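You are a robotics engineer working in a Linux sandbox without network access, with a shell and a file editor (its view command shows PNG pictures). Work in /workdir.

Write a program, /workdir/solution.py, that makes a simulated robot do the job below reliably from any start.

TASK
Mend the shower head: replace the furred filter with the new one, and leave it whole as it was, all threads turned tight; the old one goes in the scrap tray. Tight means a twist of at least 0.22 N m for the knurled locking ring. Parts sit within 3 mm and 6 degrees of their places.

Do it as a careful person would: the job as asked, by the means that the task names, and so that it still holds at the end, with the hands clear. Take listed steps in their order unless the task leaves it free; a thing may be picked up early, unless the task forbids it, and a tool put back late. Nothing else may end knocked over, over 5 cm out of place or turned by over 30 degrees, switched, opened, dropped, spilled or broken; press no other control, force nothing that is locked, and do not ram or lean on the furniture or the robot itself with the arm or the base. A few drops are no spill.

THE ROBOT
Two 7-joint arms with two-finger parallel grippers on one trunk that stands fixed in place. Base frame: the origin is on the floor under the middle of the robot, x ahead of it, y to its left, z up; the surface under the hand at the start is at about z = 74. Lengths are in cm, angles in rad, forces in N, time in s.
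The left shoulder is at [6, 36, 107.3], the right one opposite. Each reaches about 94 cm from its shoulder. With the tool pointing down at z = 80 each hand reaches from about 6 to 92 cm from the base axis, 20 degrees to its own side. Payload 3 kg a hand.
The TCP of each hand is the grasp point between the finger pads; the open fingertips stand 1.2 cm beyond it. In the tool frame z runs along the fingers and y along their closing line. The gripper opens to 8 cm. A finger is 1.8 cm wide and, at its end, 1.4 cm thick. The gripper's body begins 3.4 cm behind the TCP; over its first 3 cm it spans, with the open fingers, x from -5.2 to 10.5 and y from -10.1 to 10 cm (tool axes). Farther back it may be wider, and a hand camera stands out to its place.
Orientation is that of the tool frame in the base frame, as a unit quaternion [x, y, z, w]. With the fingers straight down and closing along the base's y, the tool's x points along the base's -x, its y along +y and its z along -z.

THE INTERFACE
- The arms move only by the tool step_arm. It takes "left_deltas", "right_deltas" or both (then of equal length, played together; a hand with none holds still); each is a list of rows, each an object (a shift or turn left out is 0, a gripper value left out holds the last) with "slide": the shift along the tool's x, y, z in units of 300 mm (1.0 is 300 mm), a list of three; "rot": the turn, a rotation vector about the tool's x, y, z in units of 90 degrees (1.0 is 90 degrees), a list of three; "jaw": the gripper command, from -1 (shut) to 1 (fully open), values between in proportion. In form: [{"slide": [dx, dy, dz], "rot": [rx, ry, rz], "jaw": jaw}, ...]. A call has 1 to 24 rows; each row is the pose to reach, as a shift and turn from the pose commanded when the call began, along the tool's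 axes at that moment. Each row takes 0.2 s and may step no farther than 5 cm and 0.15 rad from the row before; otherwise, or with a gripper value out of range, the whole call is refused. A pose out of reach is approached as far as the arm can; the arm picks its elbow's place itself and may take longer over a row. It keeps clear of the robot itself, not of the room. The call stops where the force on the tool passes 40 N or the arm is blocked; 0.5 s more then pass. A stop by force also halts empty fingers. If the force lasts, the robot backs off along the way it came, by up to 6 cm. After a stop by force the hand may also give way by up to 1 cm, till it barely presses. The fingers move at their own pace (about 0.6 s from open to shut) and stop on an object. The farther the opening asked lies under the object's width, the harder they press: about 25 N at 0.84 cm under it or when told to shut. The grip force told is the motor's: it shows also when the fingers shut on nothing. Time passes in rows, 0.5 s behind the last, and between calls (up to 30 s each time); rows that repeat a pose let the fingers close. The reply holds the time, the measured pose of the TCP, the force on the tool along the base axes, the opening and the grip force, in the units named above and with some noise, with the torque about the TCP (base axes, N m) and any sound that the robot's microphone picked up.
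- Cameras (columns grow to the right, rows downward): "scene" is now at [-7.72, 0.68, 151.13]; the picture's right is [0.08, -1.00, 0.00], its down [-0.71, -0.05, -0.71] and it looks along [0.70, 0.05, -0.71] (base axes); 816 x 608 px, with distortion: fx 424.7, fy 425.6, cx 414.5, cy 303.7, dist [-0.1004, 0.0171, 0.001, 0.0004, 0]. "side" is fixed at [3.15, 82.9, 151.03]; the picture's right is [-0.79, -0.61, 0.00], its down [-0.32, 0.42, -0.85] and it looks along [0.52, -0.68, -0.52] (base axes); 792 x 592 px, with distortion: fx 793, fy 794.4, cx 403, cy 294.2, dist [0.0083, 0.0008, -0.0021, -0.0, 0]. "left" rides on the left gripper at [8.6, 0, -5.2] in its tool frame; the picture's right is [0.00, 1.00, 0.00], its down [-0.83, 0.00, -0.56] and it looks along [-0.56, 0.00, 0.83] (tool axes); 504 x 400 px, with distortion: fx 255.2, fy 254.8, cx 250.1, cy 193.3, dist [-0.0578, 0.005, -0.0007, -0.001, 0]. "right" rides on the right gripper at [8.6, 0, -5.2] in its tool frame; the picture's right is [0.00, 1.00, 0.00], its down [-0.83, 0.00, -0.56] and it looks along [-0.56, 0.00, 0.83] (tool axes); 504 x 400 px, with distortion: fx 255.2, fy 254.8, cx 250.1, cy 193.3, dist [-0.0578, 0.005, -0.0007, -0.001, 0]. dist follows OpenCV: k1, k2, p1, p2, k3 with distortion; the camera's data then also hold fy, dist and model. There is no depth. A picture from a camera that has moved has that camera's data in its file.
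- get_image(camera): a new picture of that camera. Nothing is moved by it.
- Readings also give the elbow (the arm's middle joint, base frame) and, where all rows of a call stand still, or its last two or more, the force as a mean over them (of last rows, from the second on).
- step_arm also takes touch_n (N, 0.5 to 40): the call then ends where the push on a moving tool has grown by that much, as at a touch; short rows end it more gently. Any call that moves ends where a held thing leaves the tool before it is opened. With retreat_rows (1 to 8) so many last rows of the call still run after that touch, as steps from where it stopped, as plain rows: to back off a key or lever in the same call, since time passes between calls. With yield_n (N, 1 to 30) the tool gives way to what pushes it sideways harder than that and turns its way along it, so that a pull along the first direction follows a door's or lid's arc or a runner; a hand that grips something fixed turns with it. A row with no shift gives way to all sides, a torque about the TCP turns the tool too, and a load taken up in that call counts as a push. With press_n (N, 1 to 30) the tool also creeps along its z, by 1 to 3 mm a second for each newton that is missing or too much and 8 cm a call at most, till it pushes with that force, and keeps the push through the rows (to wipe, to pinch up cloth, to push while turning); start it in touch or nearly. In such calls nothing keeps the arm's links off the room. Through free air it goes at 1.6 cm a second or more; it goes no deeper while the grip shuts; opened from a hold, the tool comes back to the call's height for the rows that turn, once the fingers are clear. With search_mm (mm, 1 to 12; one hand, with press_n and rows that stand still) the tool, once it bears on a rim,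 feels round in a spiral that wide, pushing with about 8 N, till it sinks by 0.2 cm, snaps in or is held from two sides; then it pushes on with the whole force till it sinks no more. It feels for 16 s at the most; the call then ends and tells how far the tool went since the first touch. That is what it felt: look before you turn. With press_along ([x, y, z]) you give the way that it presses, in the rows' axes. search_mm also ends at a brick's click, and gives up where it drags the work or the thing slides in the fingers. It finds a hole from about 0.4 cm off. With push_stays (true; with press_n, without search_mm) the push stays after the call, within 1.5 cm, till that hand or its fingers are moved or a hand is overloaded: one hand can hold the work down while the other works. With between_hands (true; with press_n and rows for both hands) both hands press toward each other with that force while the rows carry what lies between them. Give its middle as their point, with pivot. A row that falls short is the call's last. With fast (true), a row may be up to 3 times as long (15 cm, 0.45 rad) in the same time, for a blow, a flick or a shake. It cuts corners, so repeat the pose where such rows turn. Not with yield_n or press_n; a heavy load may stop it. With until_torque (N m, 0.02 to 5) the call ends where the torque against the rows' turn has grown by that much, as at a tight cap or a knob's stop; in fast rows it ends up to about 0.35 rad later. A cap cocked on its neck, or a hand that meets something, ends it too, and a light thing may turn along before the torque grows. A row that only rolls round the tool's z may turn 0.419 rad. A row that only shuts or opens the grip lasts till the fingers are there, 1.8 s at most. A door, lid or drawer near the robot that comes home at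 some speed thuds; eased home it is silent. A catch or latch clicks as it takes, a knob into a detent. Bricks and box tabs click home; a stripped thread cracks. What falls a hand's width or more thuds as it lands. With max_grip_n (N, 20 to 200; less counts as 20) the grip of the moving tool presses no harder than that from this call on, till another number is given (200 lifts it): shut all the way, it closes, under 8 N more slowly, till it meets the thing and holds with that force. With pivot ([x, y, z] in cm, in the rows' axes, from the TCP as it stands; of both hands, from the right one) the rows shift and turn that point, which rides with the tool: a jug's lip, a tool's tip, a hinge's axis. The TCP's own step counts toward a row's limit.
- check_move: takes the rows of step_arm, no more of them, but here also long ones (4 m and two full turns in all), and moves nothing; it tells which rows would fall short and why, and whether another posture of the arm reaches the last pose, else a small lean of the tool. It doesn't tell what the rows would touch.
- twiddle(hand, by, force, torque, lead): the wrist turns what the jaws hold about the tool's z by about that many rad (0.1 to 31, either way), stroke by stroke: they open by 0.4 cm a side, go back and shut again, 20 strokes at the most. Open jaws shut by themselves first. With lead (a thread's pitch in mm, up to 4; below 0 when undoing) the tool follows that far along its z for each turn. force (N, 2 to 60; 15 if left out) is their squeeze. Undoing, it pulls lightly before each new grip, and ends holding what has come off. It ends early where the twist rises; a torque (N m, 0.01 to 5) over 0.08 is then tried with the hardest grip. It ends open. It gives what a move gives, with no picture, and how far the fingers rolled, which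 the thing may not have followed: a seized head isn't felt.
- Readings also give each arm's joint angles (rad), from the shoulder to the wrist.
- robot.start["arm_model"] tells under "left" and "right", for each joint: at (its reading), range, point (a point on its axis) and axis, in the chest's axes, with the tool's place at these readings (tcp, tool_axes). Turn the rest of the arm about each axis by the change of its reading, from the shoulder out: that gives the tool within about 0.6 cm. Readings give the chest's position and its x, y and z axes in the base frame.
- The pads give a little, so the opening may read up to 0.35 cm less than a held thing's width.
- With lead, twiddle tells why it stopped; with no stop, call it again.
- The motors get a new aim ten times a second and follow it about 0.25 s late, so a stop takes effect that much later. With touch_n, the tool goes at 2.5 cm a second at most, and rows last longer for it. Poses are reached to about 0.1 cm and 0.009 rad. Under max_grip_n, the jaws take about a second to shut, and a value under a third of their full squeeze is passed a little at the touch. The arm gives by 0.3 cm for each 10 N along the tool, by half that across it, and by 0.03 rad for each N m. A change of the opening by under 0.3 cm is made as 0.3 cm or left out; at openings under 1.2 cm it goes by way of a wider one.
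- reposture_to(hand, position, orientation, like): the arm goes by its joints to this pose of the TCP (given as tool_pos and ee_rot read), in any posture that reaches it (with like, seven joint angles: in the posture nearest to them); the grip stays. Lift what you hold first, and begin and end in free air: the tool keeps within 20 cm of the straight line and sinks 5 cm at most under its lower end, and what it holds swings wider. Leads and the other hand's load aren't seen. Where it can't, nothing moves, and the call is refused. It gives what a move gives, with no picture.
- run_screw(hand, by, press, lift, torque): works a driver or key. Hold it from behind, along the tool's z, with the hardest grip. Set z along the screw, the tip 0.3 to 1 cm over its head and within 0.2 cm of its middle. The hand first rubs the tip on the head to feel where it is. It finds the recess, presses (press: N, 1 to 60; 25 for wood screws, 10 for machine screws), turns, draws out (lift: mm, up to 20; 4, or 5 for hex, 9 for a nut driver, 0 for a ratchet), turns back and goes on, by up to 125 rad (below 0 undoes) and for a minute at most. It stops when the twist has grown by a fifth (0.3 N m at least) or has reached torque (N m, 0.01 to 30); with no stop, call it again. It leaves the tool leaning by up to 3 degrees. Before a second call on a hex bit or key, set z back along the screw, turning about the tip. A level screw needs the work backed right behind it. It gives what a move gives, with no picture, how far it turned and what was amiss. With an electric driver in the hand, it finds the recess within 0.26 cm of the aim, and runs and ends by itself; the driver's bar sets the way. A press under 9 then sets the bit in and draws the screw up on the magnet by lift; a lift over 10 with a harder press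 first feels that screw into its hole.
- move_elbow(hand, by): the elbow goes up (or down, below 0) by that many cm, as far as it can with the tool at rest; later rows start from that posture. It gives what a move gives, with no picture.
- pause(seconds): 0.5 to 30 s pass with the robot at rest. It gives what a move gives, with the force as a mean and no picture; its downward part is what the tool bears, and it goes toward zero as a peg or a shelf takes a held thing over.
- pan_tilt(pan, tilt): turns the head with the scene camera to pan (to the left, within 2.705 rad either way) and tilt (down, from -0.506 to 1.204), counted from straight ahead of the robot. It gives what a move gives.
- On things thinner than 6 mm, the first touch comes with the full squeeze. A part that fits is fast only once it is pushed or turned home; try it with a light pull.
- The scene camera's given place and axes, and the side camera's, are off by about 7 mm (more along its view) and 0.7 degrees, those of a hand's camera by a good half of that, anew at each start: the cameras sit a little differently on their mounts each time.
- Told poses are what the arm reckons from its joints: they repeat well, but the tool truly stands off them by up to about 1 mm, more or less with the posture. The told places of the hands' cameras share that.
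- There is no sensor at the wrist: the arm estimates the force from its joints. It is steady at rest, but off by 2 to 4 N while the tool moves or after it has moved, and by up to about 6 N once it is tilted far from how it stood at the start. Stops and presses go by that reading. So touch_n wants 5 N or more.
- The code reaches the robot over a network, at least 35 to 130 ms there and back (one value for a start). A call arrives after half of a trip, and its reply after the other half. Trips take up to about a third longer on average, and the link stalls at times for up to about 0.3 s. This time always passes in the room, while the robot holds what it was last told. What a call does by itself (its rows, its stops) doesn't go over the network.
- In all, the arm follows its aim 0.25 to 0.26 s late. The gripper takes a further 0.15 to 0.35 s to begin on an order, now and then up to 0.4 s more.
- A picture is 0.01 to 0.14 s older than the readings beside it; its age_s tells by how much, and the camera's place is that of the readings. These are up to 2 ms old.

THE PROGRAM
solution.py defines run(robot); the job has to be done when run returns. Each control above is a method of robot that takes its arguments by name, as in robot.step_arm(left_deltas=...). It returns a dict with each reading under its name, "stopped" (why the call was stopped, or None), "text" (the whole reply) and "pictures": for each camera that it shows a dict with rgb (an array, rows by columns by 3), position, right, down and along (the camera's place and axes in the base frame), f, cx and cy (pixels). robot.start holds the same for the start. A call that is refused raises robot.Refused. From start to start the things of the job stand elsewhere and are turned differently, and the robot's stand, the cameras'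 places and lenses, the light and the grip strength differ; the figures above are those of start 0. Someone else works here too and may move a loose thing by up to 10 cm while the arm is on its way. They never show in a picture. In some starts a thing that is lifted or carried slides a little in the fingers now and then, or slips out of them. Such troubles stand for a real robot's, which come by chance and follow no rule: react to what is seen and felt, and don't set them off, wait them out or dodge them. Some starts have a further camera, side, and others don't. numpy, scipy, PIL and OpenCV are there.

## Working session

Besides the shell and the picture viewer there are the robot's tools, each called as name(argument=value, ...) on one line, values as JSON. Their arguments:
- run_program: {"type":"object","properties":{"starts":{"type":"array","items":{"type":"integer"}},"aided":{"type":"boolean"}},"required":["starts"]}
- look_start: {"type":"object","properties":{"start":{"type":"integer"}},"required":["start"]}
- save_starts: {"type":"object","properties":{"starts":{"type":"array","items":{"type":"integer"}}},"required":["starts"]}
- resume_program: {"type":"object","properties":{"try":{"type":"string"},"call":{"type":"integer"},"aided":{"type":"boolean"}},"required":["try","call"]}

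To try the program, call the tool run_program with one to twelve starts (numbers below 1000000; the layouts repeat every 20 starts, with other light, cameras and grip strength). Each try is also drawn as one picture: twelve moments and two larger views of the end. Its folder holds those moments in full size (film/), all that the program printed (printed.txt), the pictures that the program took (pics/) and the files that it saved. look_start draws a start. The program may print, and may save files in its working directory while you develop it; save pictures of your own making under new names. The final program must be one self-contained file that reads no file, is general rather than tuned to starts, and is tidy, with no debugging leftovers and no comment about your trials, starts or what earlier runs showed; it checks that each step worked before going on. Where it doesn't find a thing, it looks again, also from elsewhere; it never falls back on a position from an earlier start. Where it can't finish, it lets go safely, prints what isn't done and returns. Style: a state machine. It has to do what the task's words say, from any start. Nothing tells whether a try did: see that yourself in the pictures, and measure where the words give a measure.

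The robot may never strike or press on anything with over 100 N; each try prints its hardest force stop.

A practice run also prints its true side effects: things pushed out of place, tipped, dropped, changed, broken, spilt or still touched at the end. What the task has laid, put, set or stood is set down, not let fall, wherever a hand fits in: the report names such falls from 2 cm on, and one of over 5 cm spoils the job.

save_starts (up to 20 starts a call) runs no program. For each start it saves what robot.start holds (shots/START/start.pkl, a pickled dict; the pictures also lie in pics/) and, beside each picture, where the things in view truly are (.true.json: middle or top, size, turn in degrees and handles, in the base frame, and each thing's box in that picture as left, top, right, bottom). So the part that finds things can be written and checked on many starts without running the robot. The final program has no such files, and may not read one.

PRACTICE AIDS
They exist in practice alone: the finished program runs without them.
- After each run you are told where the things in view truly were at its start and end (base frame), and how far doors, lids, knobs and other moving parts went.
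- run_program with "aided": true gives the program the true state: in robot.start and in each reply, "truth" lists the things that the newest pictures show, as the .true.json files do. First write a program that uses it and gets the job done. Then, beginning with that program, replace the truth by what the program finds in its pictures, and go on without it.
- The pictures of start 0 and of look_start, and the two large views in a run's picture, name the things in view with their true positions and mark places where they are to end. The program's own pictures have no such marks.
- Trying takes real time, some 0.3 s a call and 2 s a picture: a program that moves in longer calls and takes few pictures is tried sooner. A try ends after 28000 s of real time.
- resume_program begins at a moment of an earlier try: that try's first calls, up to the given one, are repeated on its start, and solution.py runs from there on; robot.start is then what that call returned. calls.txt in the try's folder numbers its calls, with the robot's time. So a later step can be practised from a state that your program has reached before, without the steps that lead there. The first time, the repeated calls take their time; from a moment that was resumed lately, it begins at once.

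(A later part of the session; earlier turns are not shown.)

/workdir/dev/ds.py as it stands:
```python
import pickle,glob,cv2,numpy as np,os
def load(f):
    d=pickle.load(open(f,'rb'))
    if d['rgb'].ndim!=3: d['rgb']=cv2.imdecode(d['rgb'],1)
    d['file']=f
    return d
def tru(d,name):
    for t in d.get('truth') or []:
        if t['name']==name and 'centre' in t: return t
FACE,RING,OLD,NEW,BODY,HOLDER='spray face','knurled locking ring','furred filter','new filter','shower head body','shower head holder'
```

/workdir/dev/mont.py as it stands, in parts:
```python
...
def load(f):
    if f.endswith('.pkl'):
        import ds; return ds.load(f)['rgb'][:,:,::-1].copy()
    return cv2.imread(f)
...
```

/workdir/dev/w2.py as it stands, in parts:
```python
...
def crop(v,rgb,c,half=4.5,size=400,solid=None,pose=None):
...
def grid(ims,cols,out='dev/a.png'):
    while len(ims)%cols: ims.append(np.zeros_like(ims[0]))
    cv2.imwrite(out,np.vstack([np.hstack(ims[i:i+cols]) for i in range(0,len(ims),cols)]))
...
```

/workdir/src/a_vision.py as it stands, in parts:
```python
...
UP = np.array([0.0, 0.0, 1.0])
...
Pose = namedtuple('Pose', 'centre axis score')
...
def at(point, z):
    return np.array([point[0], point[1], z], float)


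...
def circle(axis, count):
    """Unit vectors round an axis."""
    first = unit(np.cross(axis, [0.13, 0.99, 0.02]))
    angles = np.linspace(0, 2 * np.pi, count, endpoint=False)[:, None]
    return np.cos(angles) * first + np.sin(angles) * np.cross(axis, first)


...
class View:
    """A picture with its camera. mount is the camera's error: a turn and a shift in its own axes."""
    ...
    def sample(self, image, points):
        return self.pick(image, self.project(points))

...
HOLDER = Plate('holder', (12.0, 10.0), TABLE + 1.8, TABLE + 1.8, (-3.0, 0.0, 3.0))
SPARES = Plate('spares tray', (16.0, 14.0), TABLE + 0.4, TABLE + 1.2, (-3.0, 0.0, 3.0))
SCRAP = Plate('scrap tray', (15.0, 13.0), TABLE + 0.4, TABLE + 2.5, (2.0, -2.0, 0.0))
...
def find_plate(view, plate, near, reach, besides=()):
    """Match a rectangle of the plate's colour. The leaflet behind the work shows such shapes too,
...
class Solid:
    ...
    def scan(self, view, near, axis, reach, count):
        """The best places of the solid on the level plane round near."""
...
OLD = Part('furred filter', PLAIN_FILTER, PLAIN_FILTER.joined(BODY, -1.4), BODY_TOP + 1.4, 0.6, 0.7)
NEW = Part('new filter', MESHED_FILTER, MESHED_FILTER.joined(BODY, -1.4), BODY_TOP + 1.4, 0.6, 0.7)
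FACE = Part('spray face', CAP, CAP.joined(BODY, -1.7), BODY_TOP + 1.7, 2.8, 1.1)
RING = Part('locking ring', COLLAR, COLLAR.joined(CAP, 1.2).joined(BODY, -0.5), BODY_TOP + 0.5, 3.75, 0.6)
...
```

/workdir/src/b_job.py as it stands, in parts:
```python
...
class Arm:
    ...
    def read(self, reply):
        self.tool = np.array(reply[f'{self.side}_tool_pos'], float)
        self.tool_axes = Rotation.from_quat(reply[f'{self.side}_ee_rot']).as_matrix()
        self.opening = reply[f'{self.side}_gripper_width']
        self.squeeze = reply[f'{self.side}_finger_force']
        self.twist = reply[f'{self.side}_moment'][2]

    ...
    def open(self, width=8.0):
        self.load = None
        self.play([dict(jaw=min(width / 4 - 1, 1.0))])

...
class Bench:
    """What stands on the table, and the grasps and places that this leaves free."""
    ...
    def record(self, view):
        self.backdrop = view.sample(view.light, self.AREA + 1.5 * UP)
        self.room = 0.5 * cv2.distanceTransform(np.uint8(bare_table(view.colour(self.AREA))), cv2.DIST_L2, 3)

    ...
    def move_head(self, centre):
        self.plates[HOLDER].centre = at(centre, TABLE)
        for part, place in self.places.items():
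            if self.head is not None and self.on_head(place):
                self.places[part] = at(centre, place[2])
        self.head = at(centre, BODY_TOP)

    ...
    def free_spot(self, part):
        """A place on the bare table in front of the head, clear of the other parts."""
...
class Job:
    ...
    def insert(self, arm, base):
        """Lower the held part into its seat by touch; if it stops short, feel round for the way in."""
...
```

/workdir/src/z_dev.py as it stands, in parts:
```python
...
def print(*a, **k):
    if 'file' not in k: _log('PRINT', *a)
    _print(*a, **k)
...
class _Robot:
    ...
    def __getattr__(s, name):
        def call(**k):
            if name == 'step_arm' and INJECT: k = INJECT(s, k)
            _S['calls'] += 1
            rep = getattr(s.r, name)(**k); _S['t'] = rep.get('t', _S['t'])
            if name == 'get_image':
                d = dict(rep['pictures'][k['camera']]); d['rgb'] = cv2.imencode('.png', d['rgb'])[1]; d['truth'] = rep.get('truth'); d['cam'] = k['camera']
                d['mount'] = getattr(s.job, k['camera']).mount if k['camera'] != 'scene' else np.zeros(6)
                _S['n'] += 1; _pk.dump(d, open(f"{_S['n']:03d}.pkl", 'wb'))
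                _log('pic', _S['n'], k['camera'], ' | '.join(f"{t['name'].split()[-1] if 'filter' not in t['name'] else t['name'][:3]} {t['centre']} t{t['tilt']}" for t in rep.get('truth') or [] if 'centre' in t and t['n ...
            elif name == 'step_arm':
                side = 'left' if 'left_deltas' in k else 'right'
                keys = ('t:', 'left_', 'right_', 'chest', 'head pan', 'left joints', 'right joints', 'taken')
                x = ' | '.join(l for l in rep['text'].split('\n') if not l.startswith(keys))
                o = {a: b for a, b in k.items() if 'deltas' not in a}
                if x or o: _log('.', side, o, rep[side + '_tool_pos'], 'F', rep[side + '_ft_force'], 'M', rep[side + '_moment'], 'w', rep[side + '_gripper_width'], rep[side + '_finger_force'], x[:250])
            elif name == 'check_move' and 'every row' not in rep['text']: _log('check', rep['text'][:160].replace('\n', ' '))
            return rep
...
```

```bash
cd /workdir && sed -i "s/keys = ('t:',/keys = ('t:', 'stops so far',/" src/z_dev.py; awk '$1>246' runs/031_start33/log.txt | grep -v "is_upright\|> locate\|< locate\|left {} .*40 N$\|right {} .*40 N$\|fit_upright" | sed 's/stops so far: 1, the hardest at 40 N//; s/body \[53.2, -6.9, 79.2\] t0 | //; s/| face.*//' | cut -c1-240 | sed -n 1,75p; python3 - <<'EOF'
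import sys; sys.path.insert(0,'dev'); sys.path.insert(0,'src')
from w2 import *
d=load('runs/031_start33/019.pkl'); v=View(d,d['mount']); c=np.array(tru(d,ds.OLD)['centre'])
print(d.get('age_s'), d['position'], d['mount'])
print([ (p.centre,p.score) for p in OLD.seated.scan(v,np.array([53.37,-6.79,83.4]),UP,1.5,3)])
d2=load('runs/031_start33/021.pkl'); v2=View(d2,d2['mount'])
grid([crop(v,d['rgb'],c,5,500,OLD.seated,Pose(c,UP,0)),crop(v2,d2['rgb'],c,5,500,OLD.seated,Pose(c,UP,0))],2)
EOF
```

```text
 247.7 #190        pic 41 left new [59.3, 20.9, 75.9] t90 
 252.1 #192        pic 42 left new [59.3, 20.9, 75.9] t90 
 252.1 #192        = fit_lying [view, view, view] new filter [61.26 15.78 74.4 ] -> Pose([60.2  12.67 74.72] lean 116 head 179 s 0.38)
 256.0 #194        pic 43 left new [59.3, 20.9, 75.9] t90 
 258.8 #196        pic 44 left new [59.3, 20.9, 75.9] t90 
 261.4 #198        pic 45 left new [59.3, 20.9, 75.9] t90 
 261.4 #198        = fit_lying [view, view, view] new filter [60.2  12.67 74.4 ] -> None
 261.4 #198      < find_lying -> None
 268.6 #201      pic 46 scene new [59.3, 20.9, 75.9] t90 
 268.6 #201      = changes  view -> [[19.1  42.63 74.  ], [ 27.6  -54.37  74.  ], [60.1  -7.87 74.  ]]
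 268.6 #201      > find_lying  new filter [60.6  21.13 74.4 ]
 271.6 #203        pic 47 left new [59.3, 20.9, 75.9] t90 
 275.1 #205        pic 48 left new [59.3, 20.9, 75.9] t90 
 279.5 #207        pic 49 left new [59.3, 20.9, 75.9] t90 
 279.5 #207        = fit_lying [view, view, view] new filter [60.6  21.13 74.4 ] -> Pose([59.28 20.95 76.  ] lean 90 head 110 s 0.59)
 279.5 #207      < find_lying -> Pose([59.28 20.95 76.  ] lean 90 head 110 s 0.59)
 279.5 #207    > take  left new filter Pose([59.28 20.95 76.  ] lean 90 head 110 s 0.59)
 287.4 #212      pic 50 left new [59.3, 20.9, 75.9] t90 
 289.7 #213      . left {'touch_n': 10} [59.56, 20.41, 75.99] F [0.2, 0.6, -1.5] M [-0.05, 0.17, 0.01] w 5.3 0.1 
 291.2 #214      . left {'max_grip_n': 30} [59.57, 20.41, 75.99] F [0.4, 0.5, -1.2] M [-0.02, 0.19, 0.01] w 2.88 28.9 
 291.2 #214    < take -> True
 291.2 #214    = free_spot  new filter -> [29.1   8.63 74.  ]
 291.2 #214    > put_down  left [29.1   8.63 74.  ]
 300.3 #219      . left {'touch_n': 5} [29.84, 8.62, 75.58] F [0.8, 0.5, -2.0] M [-0.06, 0.09, 0.12] w 2.88 28.9  | stopped in row 9 (left hand): the force on the tool changed by as much as was asked; the commanded pose now lies on the row'
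 304.5 #222    < put_down -> None
 304.5 #222  < fit_filter -> State.FIT_FILTER
 304.5 #222  > fit_filter 
 304.5 #222      > find_standing  new filter [29.14  8.62 75.57]
 306.4 #225        pic 51 left new [29.3, 9.6, 75.5] t90 
 307.4 #227        pic 52 left new [29.3, 9.6, 75.5] t90 
 308.5 #229        pic 53 left new [29.3, 9.6, 75.5] t90 
 308.5 #229      < find_standing -> None
 308.5 #229      PRINT Searching for the new filter.
 308.5 #229      > find_lying  new filter [29.14  8.62 74.  ]
 309.6 #231        pic 54 left new [29.3, 9.6, 75.5] t90 
 312.3 #233        pic 55 left new [29.3, 9.6, 75.5] t90 
 316.7 #235        pic 56 left new [29.3, 9.6, 75.5] t90 
 316.7 #235        = fit_lying [view, view, view] new filter [29.14  8.62 74.  ] -> Pose([29.42  9.59 75.53] lean 92 head -179 s 0.57)
 316.7 #235      < find_lying -> Pose([29.42  9.59 75.53] lean 92 head -179 s 0.57)
 316.7 #235    > take  left new filter Pose([29.42  9.59 75.53] lean 92 head -179 s 0.57)
 325.9 #240      pic 57 left new [29.3, 9.6, 75.5] t90 
 326.8 #241      . left {'touch_n': 10} [27.01, 9.56, 85.25] F [-2.9, 0.8, -0.6] M [0.04, -0.32, -0.06] w 5.28 0.0 left hand out of reach, approached as far as the arm can: row 1 (row 1: the arm would meet the robot's body; short by 0.8 cm 
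 329.0 #242      . left {'max_grip_n': 30} [27.01, 9.56, 85.25] F [-2.0, 1.7, -0.8] M [-0.08, -0.25, -0.05] w 0.08 0.0 
 329.0 #242      ! take the fingers did not close on the new filter
 329.0 #242    ! fit_filter the fingers did not close on the new filter
 329.0 #242  PRINT While trying to fit the new filter: the fingers did not close on the new filter.
 329.0 #242  > let_go 
 332.1 #245  < let_go -> None
 332.1 #245  > fit_filter 
 332.1 #245      > find_standing  new filter [29.42  9.59 75.53]
 335.4 #249        pic 58 left new [29.3, 9.6, 75.5] t90 
 336.4 #251        pic 59 left new [29.3, 9.6, 75.5] t90 
 337.5 #253        pic 60 left new [29.3, 9.6, 75.5] t90 
 337.5 #253      < find_standing -> None
 337.5 #253      PRINT Searching for the new filter.
 337.5 #253      > find_lying  new filter [29.42  9.59 74.  ]
 338.4 #255        pic 61 left new [29.3, 9.6, 75.5] t90 
 341.1 #257        pic 62 left new [29.3, 9.6, 75.5] t90 
 345.6 #259        pic 63 left new [29.3, 9.6, 75.5] t90 
 345.6 #259        = fit_lying [view, view, view] new filter [29.42  9.59 74.  ] -> Pose([29.34  9.58 75.48] lean 89 head 180 s 0.57)
 345.6 #259      < find_lying -> Pose([29.34  9.58 75.48] lean 89 head 180 s 0.57)
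 345.6 #259    > take  left new filter Pose([29.34  9.58 75.48] lean 89 head 180 s 0.57)
 354.2 #264      pic 64 left new [29.3, 9.6, 75.5] t90 
 355.0 #265      . left {'touch_n': 10} [27.0, 9.59, 85.4] F [-0.9, 2.4, -1.5] M [-0.17, -0.07, -0.14] w 5.28 0.1 left hand out of reach, approached as far as the arm can: row 1 (row 1: the arm would meet the robot's body; short by 0.8 cm a
 357.0 #266      . left {'max_grip_n': 30} [27.0, 9.61, 85.4] F [-0.5, 1.2, -1.8] M [-0.05, -0.02, -0.09] w 0.0 0.0 
 357.0 #266      ! take the fingers did not close on the new filter
 357.0 #266    ! fit_filter the fingers did not close on the new filter
 357.0 #266  PRINT While trying to fit the new filter: the fingers did not close on the new filter.
 357.0 #266  > let_go 
 359.8 #269  < let_go -> None
 359.8 #269  > fit_filter 
 359.8 #269      > find_standing  new filter [29.34  9.58 75.48]
 363.3 #273        pic 65 left new [29.3, 9.6, 75.5] t90 
 364.3 #275        pic 66 left new [29.3, 9.6, 75.5] t90 
 365.3 #277        pic 67 left new [29.3, 9.6, 75.5] t90 
0.039 [44.65 -6.76 95.05] [ 0.00696127  0.00134157 -0.00058702 -0.01132365 -0.19897274  0.33102281]
[(array([52.12, -6.79, 83.4 ]), np.float64(0.2643063226508348)), (array([53.12, -6.79, 83.4 ]), np.float64(0.21961393573107701)), (array([54.87, -5.29, 83.4 ]), np.float64(0.014308104232989075))]
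```

View /workdir/dev/a.png

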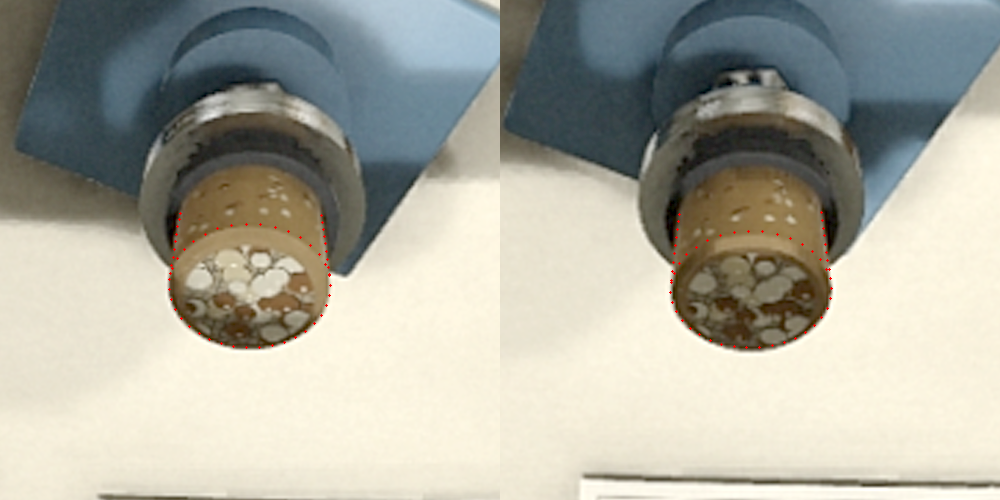

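```bash
cd /workdir && cat > dev/w4.py <<'EOF'
import sys; sys.path.insert(0,'dev'); sys.path.insert(0,'src')
from w2 import *
exec(open('src/b_job.py').read())
ims=[]
for run in sys.argv[1:]:
    d=load(f'runs/{run}/001.pkl'); v=View(d); b=Bench(); found=[]
    for plate in (SCRAP,SPARES,HOLDER): found.append(find_plate(v,plate,(60,0),45,found))
    b.plates={f.plate:f for f in found}; b.record(v); b.move_head(b.plates[HOLDER].centre)
    b.places={NEW:at(b.plates[SPARES].centre,75.8)}
    im=v.sample(d['rgb'][:,:,::-1].copy(),b.AREA).astype(float); im=255*(im/255)**0.6
    im[b.room>7]=im[b.room>7]*0.7+[0,70,0]; im[b.room==0]*=[0.8,0.8,1.2]
    im=cv2.resize(np.clip(im,0,255).astype(np.uint8),None,fx=2,fy=2)
    out=[]
    for P in (RING,FACE,NEW):
        s=b.free_spot(P); b.places[P]=at(s,75); out.append(s[:2].round(0))
        q=((s-b.AREA[0,0])[:2]*4).astype(int); cv2.circle(im,(int(q[1]),int(q[0])),int(P.radius*4),(255,0,255),2)
    print(run,b.head,out); ims.append(im[::-1,::-1])
grid(ims,4)
EOF
python3 dev/w4.py 031_start33 031_start15 031_start28 031_start29 031_start32 028_start0 026_start18 028_start6
```

```text
031_start33 [53.75 -7.5  82.  ] [array([38., -1.]), array([46.,  8.]), array([34., 10.])]
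031_start15 [54.25 -5.25 82.  ] [array([38.,  0.]), array([ 38., -12.]), array([46.,  9.])]
031_start28 [ 59.25 -13.25  82.  ] [array([43., -4.]), array([ 43., -16.]), array([46.,  8.])]
031_start29 [63.75 -4.5  82.  ] [array([48.,  0.]), array([56., 10.]), array([42., 12.])]
031_start32 [62.   11.75 82.  ] [array([46.,  9.]), array([46., -3.]), array([34.,  6.])]
028_start0 [71.75  5.75 82.  ] [array([50.,  6.]), array([50., -6.]), array([38.,  2.])]
026_start18 [78.25  2.   82.  ] [array([50.,  4.]), array([50., -8.]), array([50., 16.])]
028_start6 [55.5 -4.  82. ] [array([40.,  1.]), array([28.,  1.]), array([ 40., -11.])]
```

View /workdir/dev/a.png

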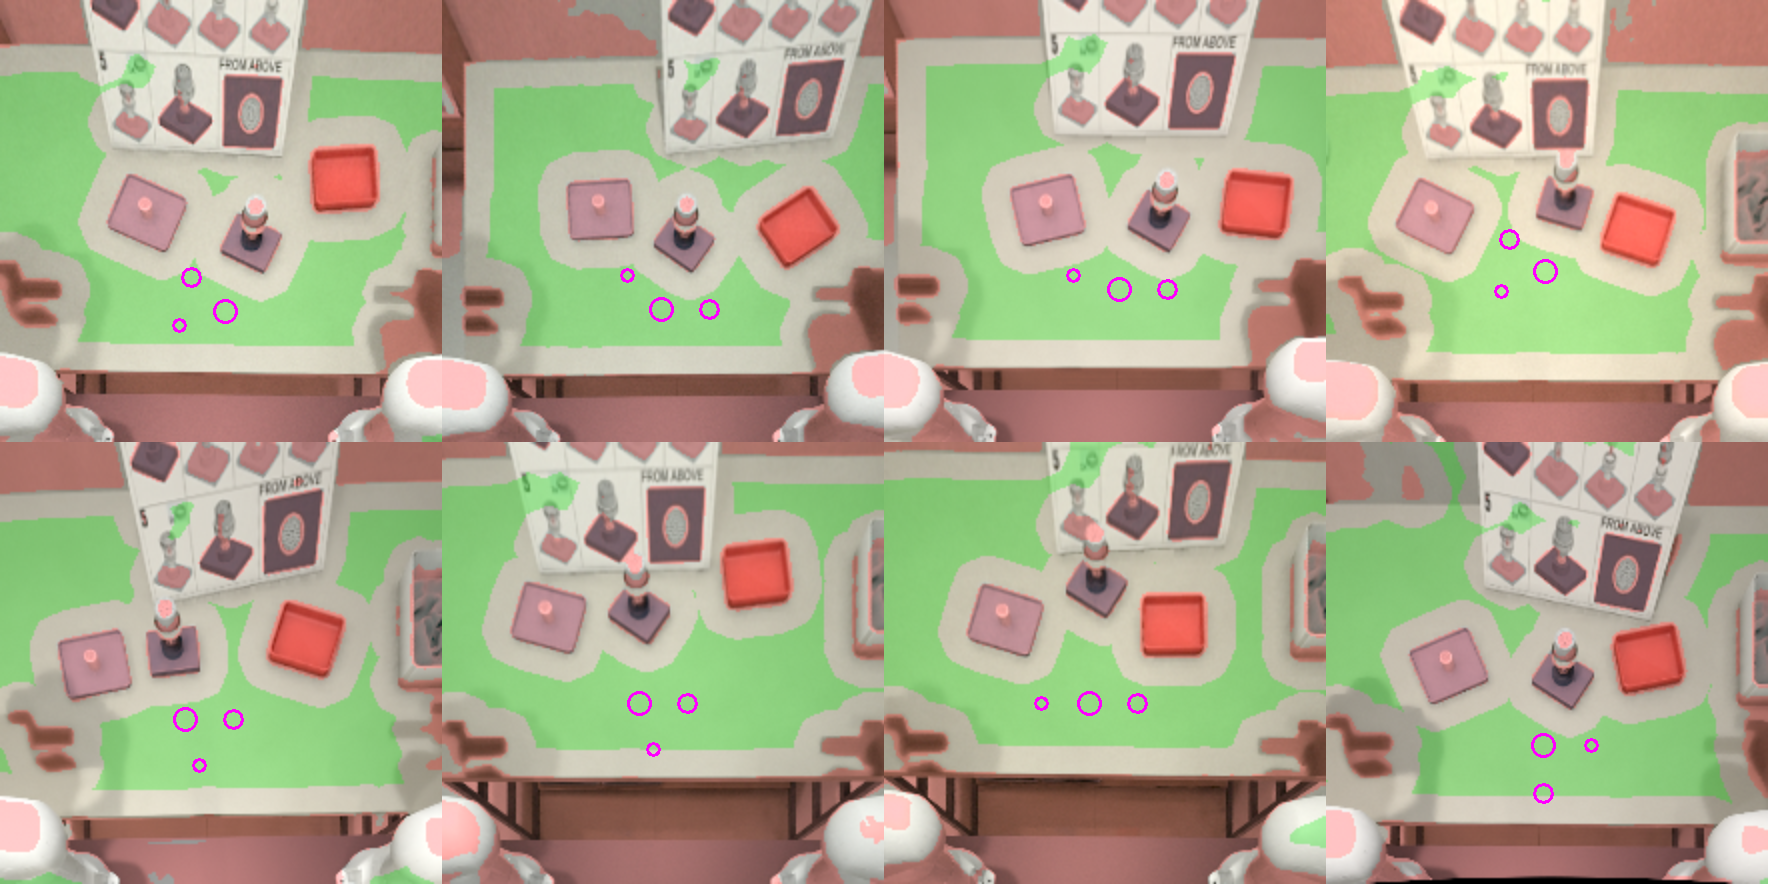

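```bash
cd /workdir && ls && wc -l src/* && cat build.sh && cat src/a_vision.py
```

```text
build.sh
dev
pics
runs
shots
solution.py
src
start0
  460 src/a_vision.py
  731 src/b_job.py
   71 src/z_dev.py
 1262 total
#!/bin/bash
cd /workdir; cat src/a_vision.py src/b_job.py src/z_dev.py "$@" > solution.py; python3 -m pyflakes solution.py 2>/dev/null; python3 -c "import ast;ast.parse(open('solution.py').read())"
"""Mend the shower head: swap its furred filter for the new one.

The scene camera finds the holder and the trays. The hand cameras are calibrated on the nozzles
of the spray face and then find every part by fitting its outline to the edges in their pictures.
A state machine takes the head apart and builds it up again. Each state looks first and hands over
to the next only when it sees its part in place, so a part that was moved, slid or fell is simply
found and taken again.

Lengths are in cm, angles in rad, places in the base frame.
"""
from collections import Counter, namedtuple
from enum import Enum

import cv2
import numpy as np
from scipy.ndimage import map_coordinates, maximum_filter
from scipy.optimize import least_squares
from scipy.spatial.transform import Rotation

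UP = np.array([0.0, 0.0, 1.0])
TABLE = 74.0
BODY_TOP = TABLE + 8.0          # the body's rim, on which filter and face stand
SEAL_TOP = BODY_TOP + 0.6
HEAD_TOP = BODY_TOP + 3.4
TRAVEL = TABLE + 16.0           # hand height at which a carried part clears the head
REACH = 79.5                    # from a shoulder, with the fingers down

LEAD = 0.2 / (2 * np.pi)        # the ring's rise for each rad
THREAD = 19.2                   # its turn from the thread's mouth to tight
RING_TIGHT = BODY_TOP - 0.1     # height of its middle when tight
STROKE = (-1.7, 0.85)           # the wrist's yaw at both ends of a stroke
AIM_TWIST = 0.42                # N m; both well over what is asked, since the twist is an estimate
TIGHT_TWIST = 0.35
GRIP, HARD_GRIP = 30, 60        # N

GOOD_FIT = 0.36                 # agreement of an outline with a picture's edges
FAIR_FIT = 0.26                 # the same, for a part that must be about there
GOOD_NOZZLES = 0.4
GOOD_PLATE = 0.45
LEVEL = np.radians(6)
SETTLES = np.radians(18)        # a part let go with less lean than this drops square

Pose = namedtuple('Pose', 'centre axis score')


class Trouble(Exception):
    """A step did not work out; its state may try again."""


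# ---------------------------------------------------------------------------------- geometry

def rot(vector):
    return Rotation.from_rotvec(vector).as_matrix()


def unit(vector):
    return vector / (np.linalg.norm(vector, axis=-1, keepdims=True) + 1e-12)


def at(point, z):
    return np.array([point[0], point[1], z], float)


def apart(a, b):
    """Distance in plan."""
    return np.linalg.norm(np.asarray(a)[..., :2] - np.asarray(b)[..., :2], axis=-1)


def lean(axis):
    return np.arccos(np.clip(axis[..., 2], -1, 1))


def hand(yaw=0.0, pitch=0.0):
    """Tool axes with the fingers down; a positive pitch raises the camera's side."""
    return rot(yaw * UP) @ rot([0, pitch, 0]) @ np.diag([-1.0, 1.0, -1.0])


def circle(axis, count):
    """Unit vectors round an axis."""
    first = unit(np.cross(axis, [0.13, 0.99, 0.02]))
    angles = np.linspace(0, 2 * np.pi, count, endpoint=False)[:, None]
    return np.cos(angles) * first + np.sin(angles) * np.cross(axis, first)


def level_grid(centre, reach, step):
    """Points on the level plane through centre; rows run along x, columns along y."""
    ticks = np.arange(-round(reach / step), round(reach / step) + 1) * step
    return np.stack(np.meshgrid(ticks, ticks, [0.0], indexing='ij'), -1)[:, :, 0] + centre


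def blur(image, sigma):
    return cv2.GaussianBlur(image, (0, 0), sigma)


def peaks(scores, size, count):
    """Indices of the highest local maxima."""
    found = np.argwhere(scores == maximum_filter(scores, size))
    return [tuple(index) for index in found[np.argsort(-scores[tuple(found.T)])[:count]]]


# ---------------------------------------------------------------------------------- pictures

class View:
    """A picture with its camera. mount is the camera's error: a turn and a shift in its own axes."""

    def __init__(self, picture, mount=np.zeros(6)):
        self.told_axes = np.array([picture['right'], picture['down'], picture['along']], float)
        self.told_place = np.array(picture['position'], float)
        self.focal = np.array([picture['f'], picture.get('fy', picture['f'])], float)
        self.middle = np.array([picture['cx'], picture['cy']], float)
        self.distortion = np.array(picture.get('dist', np.zeros(5)), float)
        self.remount(mount)
        self.light = np.log(picture['rgb'].astype(np.float32) + 14.0)
        self.grey = self.light.mean(2)
        self.sharp = self.edge_field()
        self.soft = blur(self.sharp, 1.0)

    def remount(self, mount):
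        self.axes = rot(mount[:3]) @ self.told_axes
        self.place = self.told_place + mount[3:] @ self.told_axes

    def edge_field(self):
        """Each pixel's edge direction as a double-angle vector, of length 1 on a clear edge."""
        smooth = blur(self.light, 0.8)
        gx, gy = (cv2.Sobel(smooth, cv2.CV_32F, *order) / 8 for order in ((1, 0), (0, 1)))
        xx, yy, xy = (gx * gx).mean(2), (gy * gy).mean(2), (gx * gy).mean(2)
        power = xx + yy
        grain = 4 * np.median(power) + 0.008 ** 2
        crest = power / (cv2.dilate(power, np.ones((3, 3), np.uint8)) + 1e-9)
        return np.dstack([xx - yy, 2 * xy]) * (crest / (power + grain))[..., None]

    def project(self, points):
        local = (points - self.place) @ self.axes.T
        depth = np.maximum(local[..., 2], 0.5)
        x, y = np.clip(local[..., 0] / depth, -1.6, 1.6), np.clip(local[..., 1] / depth, -1.6, 1.6)
        k1, k2, p1, p2, k3 = self.distortion
        r2 = x * x + y * y
        gain = 1 + r2 * (k1 + r2 * (k2 + r2 * k3))
        u = x * gain + 2 * p1 * x * y + p2 * (r2 + 2 * x * x)
        v = y * gain + p1 * (r2 + 2 * y * y) + 2 * p2 * x * y
        return np.stack([u, v], -1) * self.focal + self.middle

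    @staticmethod
    def pick(image, pixels):
        rows = pixels.reshape(-1, pixels.shape[-2], 2).astype(np.float32)
        return cv2.remap(image, rows, None, cv2.INTER_LINEAR).reshape(pixels.shape[:-1] + image.shape[2:])

    def sample(self, image, points):
        return self.pick(image, self.project(points))

    def colour(self, points):
        """Log colour at the points, counted from the table's colour round them."""
        middle = points.reshape(-1, 3).mean(0)
        table = self.sample(self.light, level_grid(at(middle, TABLE), 25, 1)).reshape(-1, 3)
        table = table[table.any(1)]
        grey = table.mean(1, keepdims=True)
        return self.sample(self.light, points) - np.median(table - grey, 0) - np.median(grey)

    def agreement(self, field, points, tangents, weights):
        """How well the picture's edges run along the tangents, for each set of points."""
        pixels = self.project(points)
        along = unit(self.project(points + 0.02 * tangents) - pixels)
        u, v = along[..., 0], along[..., 1]
        seen = self.pick(field, pixels)
        return (seen[..., 0] * (v * v - u * u) - 2 * seen[..., 1] * u * v) @ weights / weights.sum()


# ---------------------------------------------------------------------------------- holder and trays

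Plate = namedtuple('Plate', 'name size floor rim tint')
HOLDER = Plate('holder', (12.0, 10.0), TABLE + 1.8, TABLE + 1.8, (-3.0, 0.0, 3.0))
SPARES = Plate('spares tray', (16.0, 14.0), TABLE + 0.4, TABLE + 1.2, (-3.0, 0.0, 3.0))
SCRAP = Plate('scrap tray', (15.0, 13.0), TABLE + 0.4, TABLE + 2.5, (2.0, -2.0, 0.0))


class Footprint:
    """Where a plate lies."""

    def __init__(self, plate, centre, yaw):
        self.plate, self.centre, self.yaw = plate, centre, yaw

    def outside(self, points):
        """How far the points lie outside the plate's outline; below 0 within it."""
        local = (points - self.centre) @ rot(self.yaw * UP)
        return (np.abs(local[..., :2]) - np.array(self.plate.size) / 2).max(-1)


def bare_table(colour):
    """Mask of what has the table's hue and about its brightness."""
    colour = blur(colour, 1.5)
    grey = colour.mean(2)
    return (np.abs(colour - grey[..., None]).max(2) < 0.08) & (np.abs(grey) < 0.45)


def find_plate(view, plate, near, reach, besides=()):
    """Match a rectangle of the plate's colour. The leaflet behind the work shows such shapes too,
    so the nearer of two alike wins."""
    step, half = 0.25, 52
    grid = level_grid(at(near, TABLE), reach + half * step, step)
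    tint = np.minimum(*(view.colour(grid + rise * UP) @ plate.tint for rise in (0, plate.rim - TABLE)))
    tinted = np.float32(np.clip(tint - 0.2, 0, 1))
    for other in besides:
        tinted[other.outside(grid) < 0.5] = 0
    places = grid[half:-half, half:-half]
    best, footprint = -np.inf, None
    for yaw in np.radians(np.arange(0, 180, 4)):
        outside = Footprint(plate, np.zeros(3), yaw).outside(level_grid(np.zeros(3), half * step, step))
        within, border = (outside < 0) & (outside > -3), (outside > 0.3) & (outside < 2)
        scores = cv2.matchTemplate(tinted, np.float32(within / within.sum() - border / border.sum()), cv2.TM_CCORR)
        ranks = np.where(scores > GOOD_PLATE, scores - 0.015 * places[..., 0], -np.inf)
        index = np.unravel_index(ranks.argmax(), ranks.shape)
        if ranks[index] > best:
            best, footprint = ranks[index], Footprint(plate, places[index], yaw)
    return footprint


# ---------------------------------------------------------------------------------- nozzles

Nozzles = namedtuple('Nozzles', 'score centre turn pixels good')


def nozzle_pattern(turn):
    return np.array([[radius * np.cos(angle), radius * np.sin(angle), 0.0]
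                     for radius, count in ((0.5, 6), (1.1, 12), (1.72, 18))
                     for angle in turn + np.arange(count) * 2 * np.pi / count])


def find_nozzles(view, near, reach, scales=(0.96, 1.0, 1.04)):
    """Match the pattern of dark nozzles on a level spray face, then centre on each of them."""
    step, half = 0.04, 50
    grid = level_grid(near, reach + 2.2, step)
    plan = view.sample(view.grey, grid)
    dark = blur(plan, 0.2 / step) - blur(plan, 0.07 / step)
    spots = np.tanh(dark / 0.12)
    ticks = np.arange(-half, half + 1) * step
    matches = []
    for scale in scales:
        for turn in np.radians(np.arange(0, 60, 4)):
            pattern = nozzle_pattern(turn) * scale
            gx, gy = (np.exp(-(ticks[:, None] - pattern[:, i]) ** 2 / (2 * 0.09 ** 2)) for i in (0, 1))
            dots = (gx @ gy.T).astype(np.float32)
            scores = cv2.matchTemplate(spots, dots - blur(dots, 0.18 / step), cv2.TM_CCORR_NORMED)
            _, score, _, (column, row) = cv2.minMaxLoc(scores)
            matches.append((score, row, column, turn, scale))
    score, row, column, turn, scale = max(matches)
    centre = grid[row + half, column + half]
    expected = (nozzle_pattern(turn) * scale + centre - grid[0, 0])[:, :2] / step
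    window = level_grid(np.zeros(3), 4, 1).reshape(-1, 3)[:, :2]
    found = expected
    for _ in range(8):
        patch = map_coordinates(dark, (found[:, None] + window).transpose(2, 0, 1), order=1, mode='nearest')
        weights = np.maximum(patch, 0) ** 2 * np.exp(-(window ** 2).sum(1) / 18)
        found = found + weights @ window / (weights.sum(1, keepdims=True) + 1e-9)
    strength = map_coordinates(dark, found.T, order=1, mode='nearest')
    good = (strength > 0.4 * np.median(strength)) & (apart(found, expected) * step < 0.2)
    points = np.c_[found * step, np.zeros(len(found))] + grid[0, 0]
    return Nozzles(score, centre, turn, view.project(points), good)


def solve_mount(sightings):
    """The camera's mount error and the middle of the face's top, from (view, nozzles) pairs."""
    first = sightings[0][1]

    def errors(unknown):
        mount, top, spin, tip = unknown[:6], unknown[6:9], unknown[9], unknown[10:]
        rows = [(top[2:] - first.centre[2]) / 0.03, mount[:3] / 0.007, mount[3:] / 0.5, tip / 0.02]
        for view, nozzles in sightings:
            view.remount(mount)
            turn = first.turn + round((nozzles.turn - first.turn) / (np.pi / 3)) * np.pi / 3
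            points = nozzle_pattern(turn + spin) @ rot([*tip, 0]).T + top
            rows.append((view.project(points) - nozzles.pixels)[nozzles.good].ravel() / 2)
        return np.concatenate(rows)

    solved = least_squares(errors, np.r_[np.zeros(6), first.centre, np.zeros(3)],
                           x_scale=np.repeat([0.01, 0.3, 0.3, 0.01], 3))
    if np.sqrt(np.mean(solved.fun ** 2)) > 1.0:
        raise Trouble('the views of the nozzles do not agree')
    return solved.x[:6], solved.x[6:9]


# ---------------------------------------------------------------------------------- round parts

class Solid:
    """A body of revolution about its middle: its sections as (radius, height) polygons, the rims
    (radius, height, weight) that show as edges, and its wall (radius, low, high, weight)."""
    CELL = 0.04

    def __init__(self, sections, rims, wall):
        self.sections, self.rims, self.wall = sections, rims, wall
        filled = np.zeros((400, 100), np.uint8)
        for section in sections:
            cv2.fillPoly(filled, [np.int32(np.round(np.array(section) / self.CELL + [0, 200]))], 1)
        self.filled = cv2.erode(filled, np.ones((3, 3), np.uint8))

    def joined(self, other, height):
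        """This solid, partly hidden by another on its axis."""
        shifted = [np.array(section) + [0, height] for section in other.sections]
        return Solid(self.sections + shifted, self.rims, self.wall)

    def edges(self, eye, axis, spacing):
        """Points, tangents and weights of the edges that show from eye, counted from the middle."""
        lines = []
        for radius, height, weight in self.rims:
            out = circle(axis, int(2 * np.pi * radius / spacing))
            lines.append((radius * out + height * axis, np.cross(axis, out), np.full(len(out), weight)))
        radius, low, high, weight = self.wall
        across = eye - (eye @ axis) * axis
        sine = radius / max(np.linalg.norm(across), 1e-6)
        heights = np.arange(low + spacing / 2, high, spacing)[:, None]
        for side in (-1, 1) if sine < 0.8 else ():
            out = sine * unit(across) + side * np.sqrt(1 - sine ** 2) * np.cross(axis, unit(across))
            lines.append((radius * out + heights * axis, axis + 0 * heights, np.full(len(heights), weight)))
        points, tangents, weights = map(np.concatenate, zip(*lines))
        rays = unit(eye - points)
        paths = points[:, None] + rays[:, None] * np.arange(0.15, 7, 0.15)[:, None]
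        z = paths @ axis
        r = np.sqrt(np.maximum((paths ** 2).sum(-1) - z ** 2, 0))
        cells = np.clip(z / self.CELL + 200.5, 0, 399).astype(int), np.minimum(r / self.CELL + 0.5, 99).astype(int)
        shows = ~self.filled[cells].any(1)
        weights = weights * np.linalg.norm(np.cross(tangents, rays), axis=1)
        return points[shows], tangents[shows], weights[shows]

    def scan(self, view, near, axis, reach, count):
        """The best places of the solid on the level plane round near."""
        grid = level_grid(near, reach, 0.25)
        scores = np.zeros(grid.shape[:2])
        for i in range(0, len(grid), 25):
            for j in range(0, len(grid), 25):
                tile = grid[i:i + 25, j:j + 25]
                points, tangents, weights = self.edges(view.place - tile.mean((0, 1)), axis, 0.5)
                scores[i:i + 25, j:j + 25] = view.agreement(view.soft, tile[:, :, None] + points, tangents, weights)
        return [Pose(grid[index], axis, scores[index]) for index in peaks(scores, 7, count)]

    def refine(self, views, pose, shifts, turns=()):
        """Improve a pose by ever smaller random mixes of the given shifts and turns. Of three
        views the worst is left out, as the solid may be hidden there."""
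        motions = np.array([[*shift, 0, 0, 0] for shift in shifts] + [[0, 0, 0, *turn] for turn in turns])
        centre, axis, _ = pose
        chance = np.random.default_rng(0)
        for narrowing in range(8):
            moves = chance.normal(size=(240, len(motions))) @ motions * 0.66 ** narrowing
            moves[0] = 0
            spins = rot(moves[:, 3:]).transpose(0, 2, 1)
            scores = []
            for view in views:
                points, tangents, weights = self.edges(view.place - centre, axis, 0.25)
                scores.append(view.agreement(view.soft if narrowing < 2 else view.sharp,
                                             points @ spins + centre + moves[:, None, :3], tangents @ spins, weights))
            scores = np.sort(scores, 0)[-2:].mean(0)
            move = moves[np.argsort(-scores)[:5]].mean(0)
            centre, axis = centre + move[:3], rot(move[3:]) @ axis
        return Pose(centre, axis, scores.max())


SIDEWAYS = 0.15 * np.eye(3)[:2]
ANY_SHIFT = 0.15 * np.eye(3)
ANY_TURN = 0.1 * np.eye(3)

BODY = Solid([[(0, -1.0), (2.44, -1.0), (2.44, 0), (1.82, 0), (1.8, 0.6), (1.53, 0.6), (1.53, 0), (0, 0)]],
             [(2.43, 0, 1.0), (1.84, 0.1, 0.8), (1.8, 0.56, 0.8), (1.53, 0.6, 0.8), (2.46, -0.94, 1.0)],
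             (2.45, -0.94, 0, 1.0))
PLAIN_FILTER = Solid([[(0, -1.4), (1.38, -1.4), (1.5, -1.28), (1.5, 1.22), (1.32, 1.4), (0, 1.4)]],
                     [(1.5, 1.22, 1.0), (1.5, -1.28, 1.0)], (1.5, -1.28, 1.22, 1.0))
MESHED_FILTER = Solid(PLAIN_FILTER.sections, PLAIN_FILTER.rims + [(1.19, 1.4, 1.0)], PLAIN_FILTER.wall)
CAP = Solid([[(1.85, -1.7), (2.42, -1.7), (2.42, -1.35), (2.23, -1.35), (2.23, 1.5), (2.03, 1.69), (0, 1.69),
              (0, 1.2), (1.85, 1.2)]],
            [(2.03, 1.69, 1.0), (2.23, 1.5, 0.7), (2.23, -1.35, 1.0), (2.42, -1.35, 0.5), (2.42, -1.7, 0.5),
             (1.85, -1.7, 1.0)], (2.23, -1.35, 1.5, 1.0))
COLLAR = Solid([[(2.5, -0.85), (2.85, -0.85), (2.85, 0.85), (2.23, 0.85), (2.23, 0.43), (2.5, 0.43)]],
               [(2.23, 0.85, 1.0), (2.85, 0.84, 0.7), (2.83, -0.82, 0.6), (2.5, -0.85, 1.0), (2.22, 0.43, 0.5),
                (2.84, 0.44, 0.6)], (2.86, -0.85, 0.85, 0.7))


class Part:
    """A loose part: its shape alone and on the head, the height of its middle there, how far it
    slides on to get there, and how far over its middle the fingers take it."""

    def __init__(self, name, solid, seated, seat, entry, grip):
        self.name, self.solid, self.seated = name, solid, seated
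        self.seat, self.entry, self.grip = seat, entry, grip
        self.width = 2 * solid.wall[0]
        self.radius, self.half = np.abs(solid.sections[0]).max(0)

    def depth(self, axis):
        """From its middle down to its lowest point."""
        return self.half * np.abs(axis[..., 2]) + self.radius * np.sin(lean(axis))


STEM = Part('body', BODY, BODY, BODY_TOP, 0.0, 0.0)
OLD = Part('furred filter', PLAIN_FILTER, PLAIN_FILTER.joined(BODY, -1.4), BODY_TOP + 1.4, 0.6, 0.7)
NEW = Part('new filter', MESHED_FILTER, MESHED_FILTER.joined(BODY, -1.4), BODY_TOP + 1.4, 0.6, 0.7)
FACE = Part('spray face', CAP, CAP.joined(BODY, -1.7), BODY_TOP + 1.7, 2.8, 1.1)
RING = Part('locking ring', COLLAR, COLLAR.joined(CAP, 1.2).joined(BODY, -0.5), BODY_TOP + 0.5, 3.75, 0.6)


def is_brown(view, pose):
    out = circle(unit(view.place - pose.centre), 24)
    colours = view.colour(pose.centre + np.vstack([0.4 * out, 0.8 * out, 1.2 * out]))
    return np.percentile(colours @ [0.5, 0.5, -1.0], 85) > 0.17


def shows_mesh(view, pose):
    """Whether the filter's end along its axis bears the mesh: a dark disc in a pale rim."""
    out = circle(pose.axis, 36)
    disc, rim = (view.sample(view.grey, pose.centre + 1.4 * pose.axis + radius * out) for radius in (0.98, 1.29))
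    return np.median(rim - disc) > 0.07


def flipped(pose):
    return pose._replace(axis=-pose.axis)


def is_upright(view, part, solid, pose):
    """Whether what was fitted as the upright part is that part, and right way up."""
    if pose.score < GOOD_FIT:
        return False
    if part is OLD:
        return is_brown(view, pose)
    if part is NEW:
        return shows_mesh(view, pose) and not is_brown(view, pose)
    if part is FACE:
        return find_nozzles(view, pose.centre + part.half * UP, 0.4).score > GOOD_NOZZLES
    return pose.score > solid.refine([view], flipped(pose), SIDEWAYS).score


def fit_upright(view, solid, near, reach):
    """Poses of the upright solid with its middle at near's height, the best first."""
    poses = [solid.refine([view], pose, SIDEWAYS) for pose in solid.scan(view, near, UP, reach, 3)]
    return sorted(poses, key=lambda pose: -pose.score)


def sight_head(view, top, near, reach):
    """Where a picture shows the head, going by the part that is now its top; None if nowhere."""
    if top is FACE:
        found, good = find_nozzles(view, at(near, HEAD_TOP), reach), GOOD_NOZZLES
    else:
        found, good = fit_upright(view, top.seated, at(near, top.seat), reach)[0], GOOD_FIT
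    return found.centre if found.score > good else None


def fit_lying(views, part, floor_point):
    """The part's best pose near a point of the surface that it lies on, whichever way up."""
    axes = [UP, -UP] + [np.cos(tilt) * UP + np.sin(tilt) * out
                        for tilt, count in ((20, 6), (45, 12), (68, 16), (90, 24), (112, 16), (135, 12), (160, 6))
                        for tilt in [np.radians(tilt)] for out in circle(UP, count)]
    poses = []
    for view in views:
        rough = [part.solid.scan(view, floor_point + part.depth(axis) * UP, axis, 3.0, 1)[0] for axis in axes]
        for pose in sorted(rough, key=lambda pose: -pose.score)[:5]:
            sight = unit(pose.centre - view.place)
            poses.append(part.solid.refine(views, pose, [*ANY_SHIFT, sight], ANY_TURN))
    best = max(poses, key=lambda pose: pose.score)
    best = max((part.solid.refine(views, pose, ANY_SHIFT, ANY_TURN) for pose in (best, flipped(best))),
               key=lambda pose: pose.score)
    if part is NEW:
        view, end = max(((view, end) for view in views for end in (best, flipped(best))),
                        key=lambda pair: unit(pair[0].place - best.centre) @ pair[1].axis)
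        best = end if shows_mesh(view, end) else flipped(end)
    right_colour = any(is_brown(view, best) for view in views) == (part is OLD)
    return best if best.score > GOOD_FIT and right_colour else None
```

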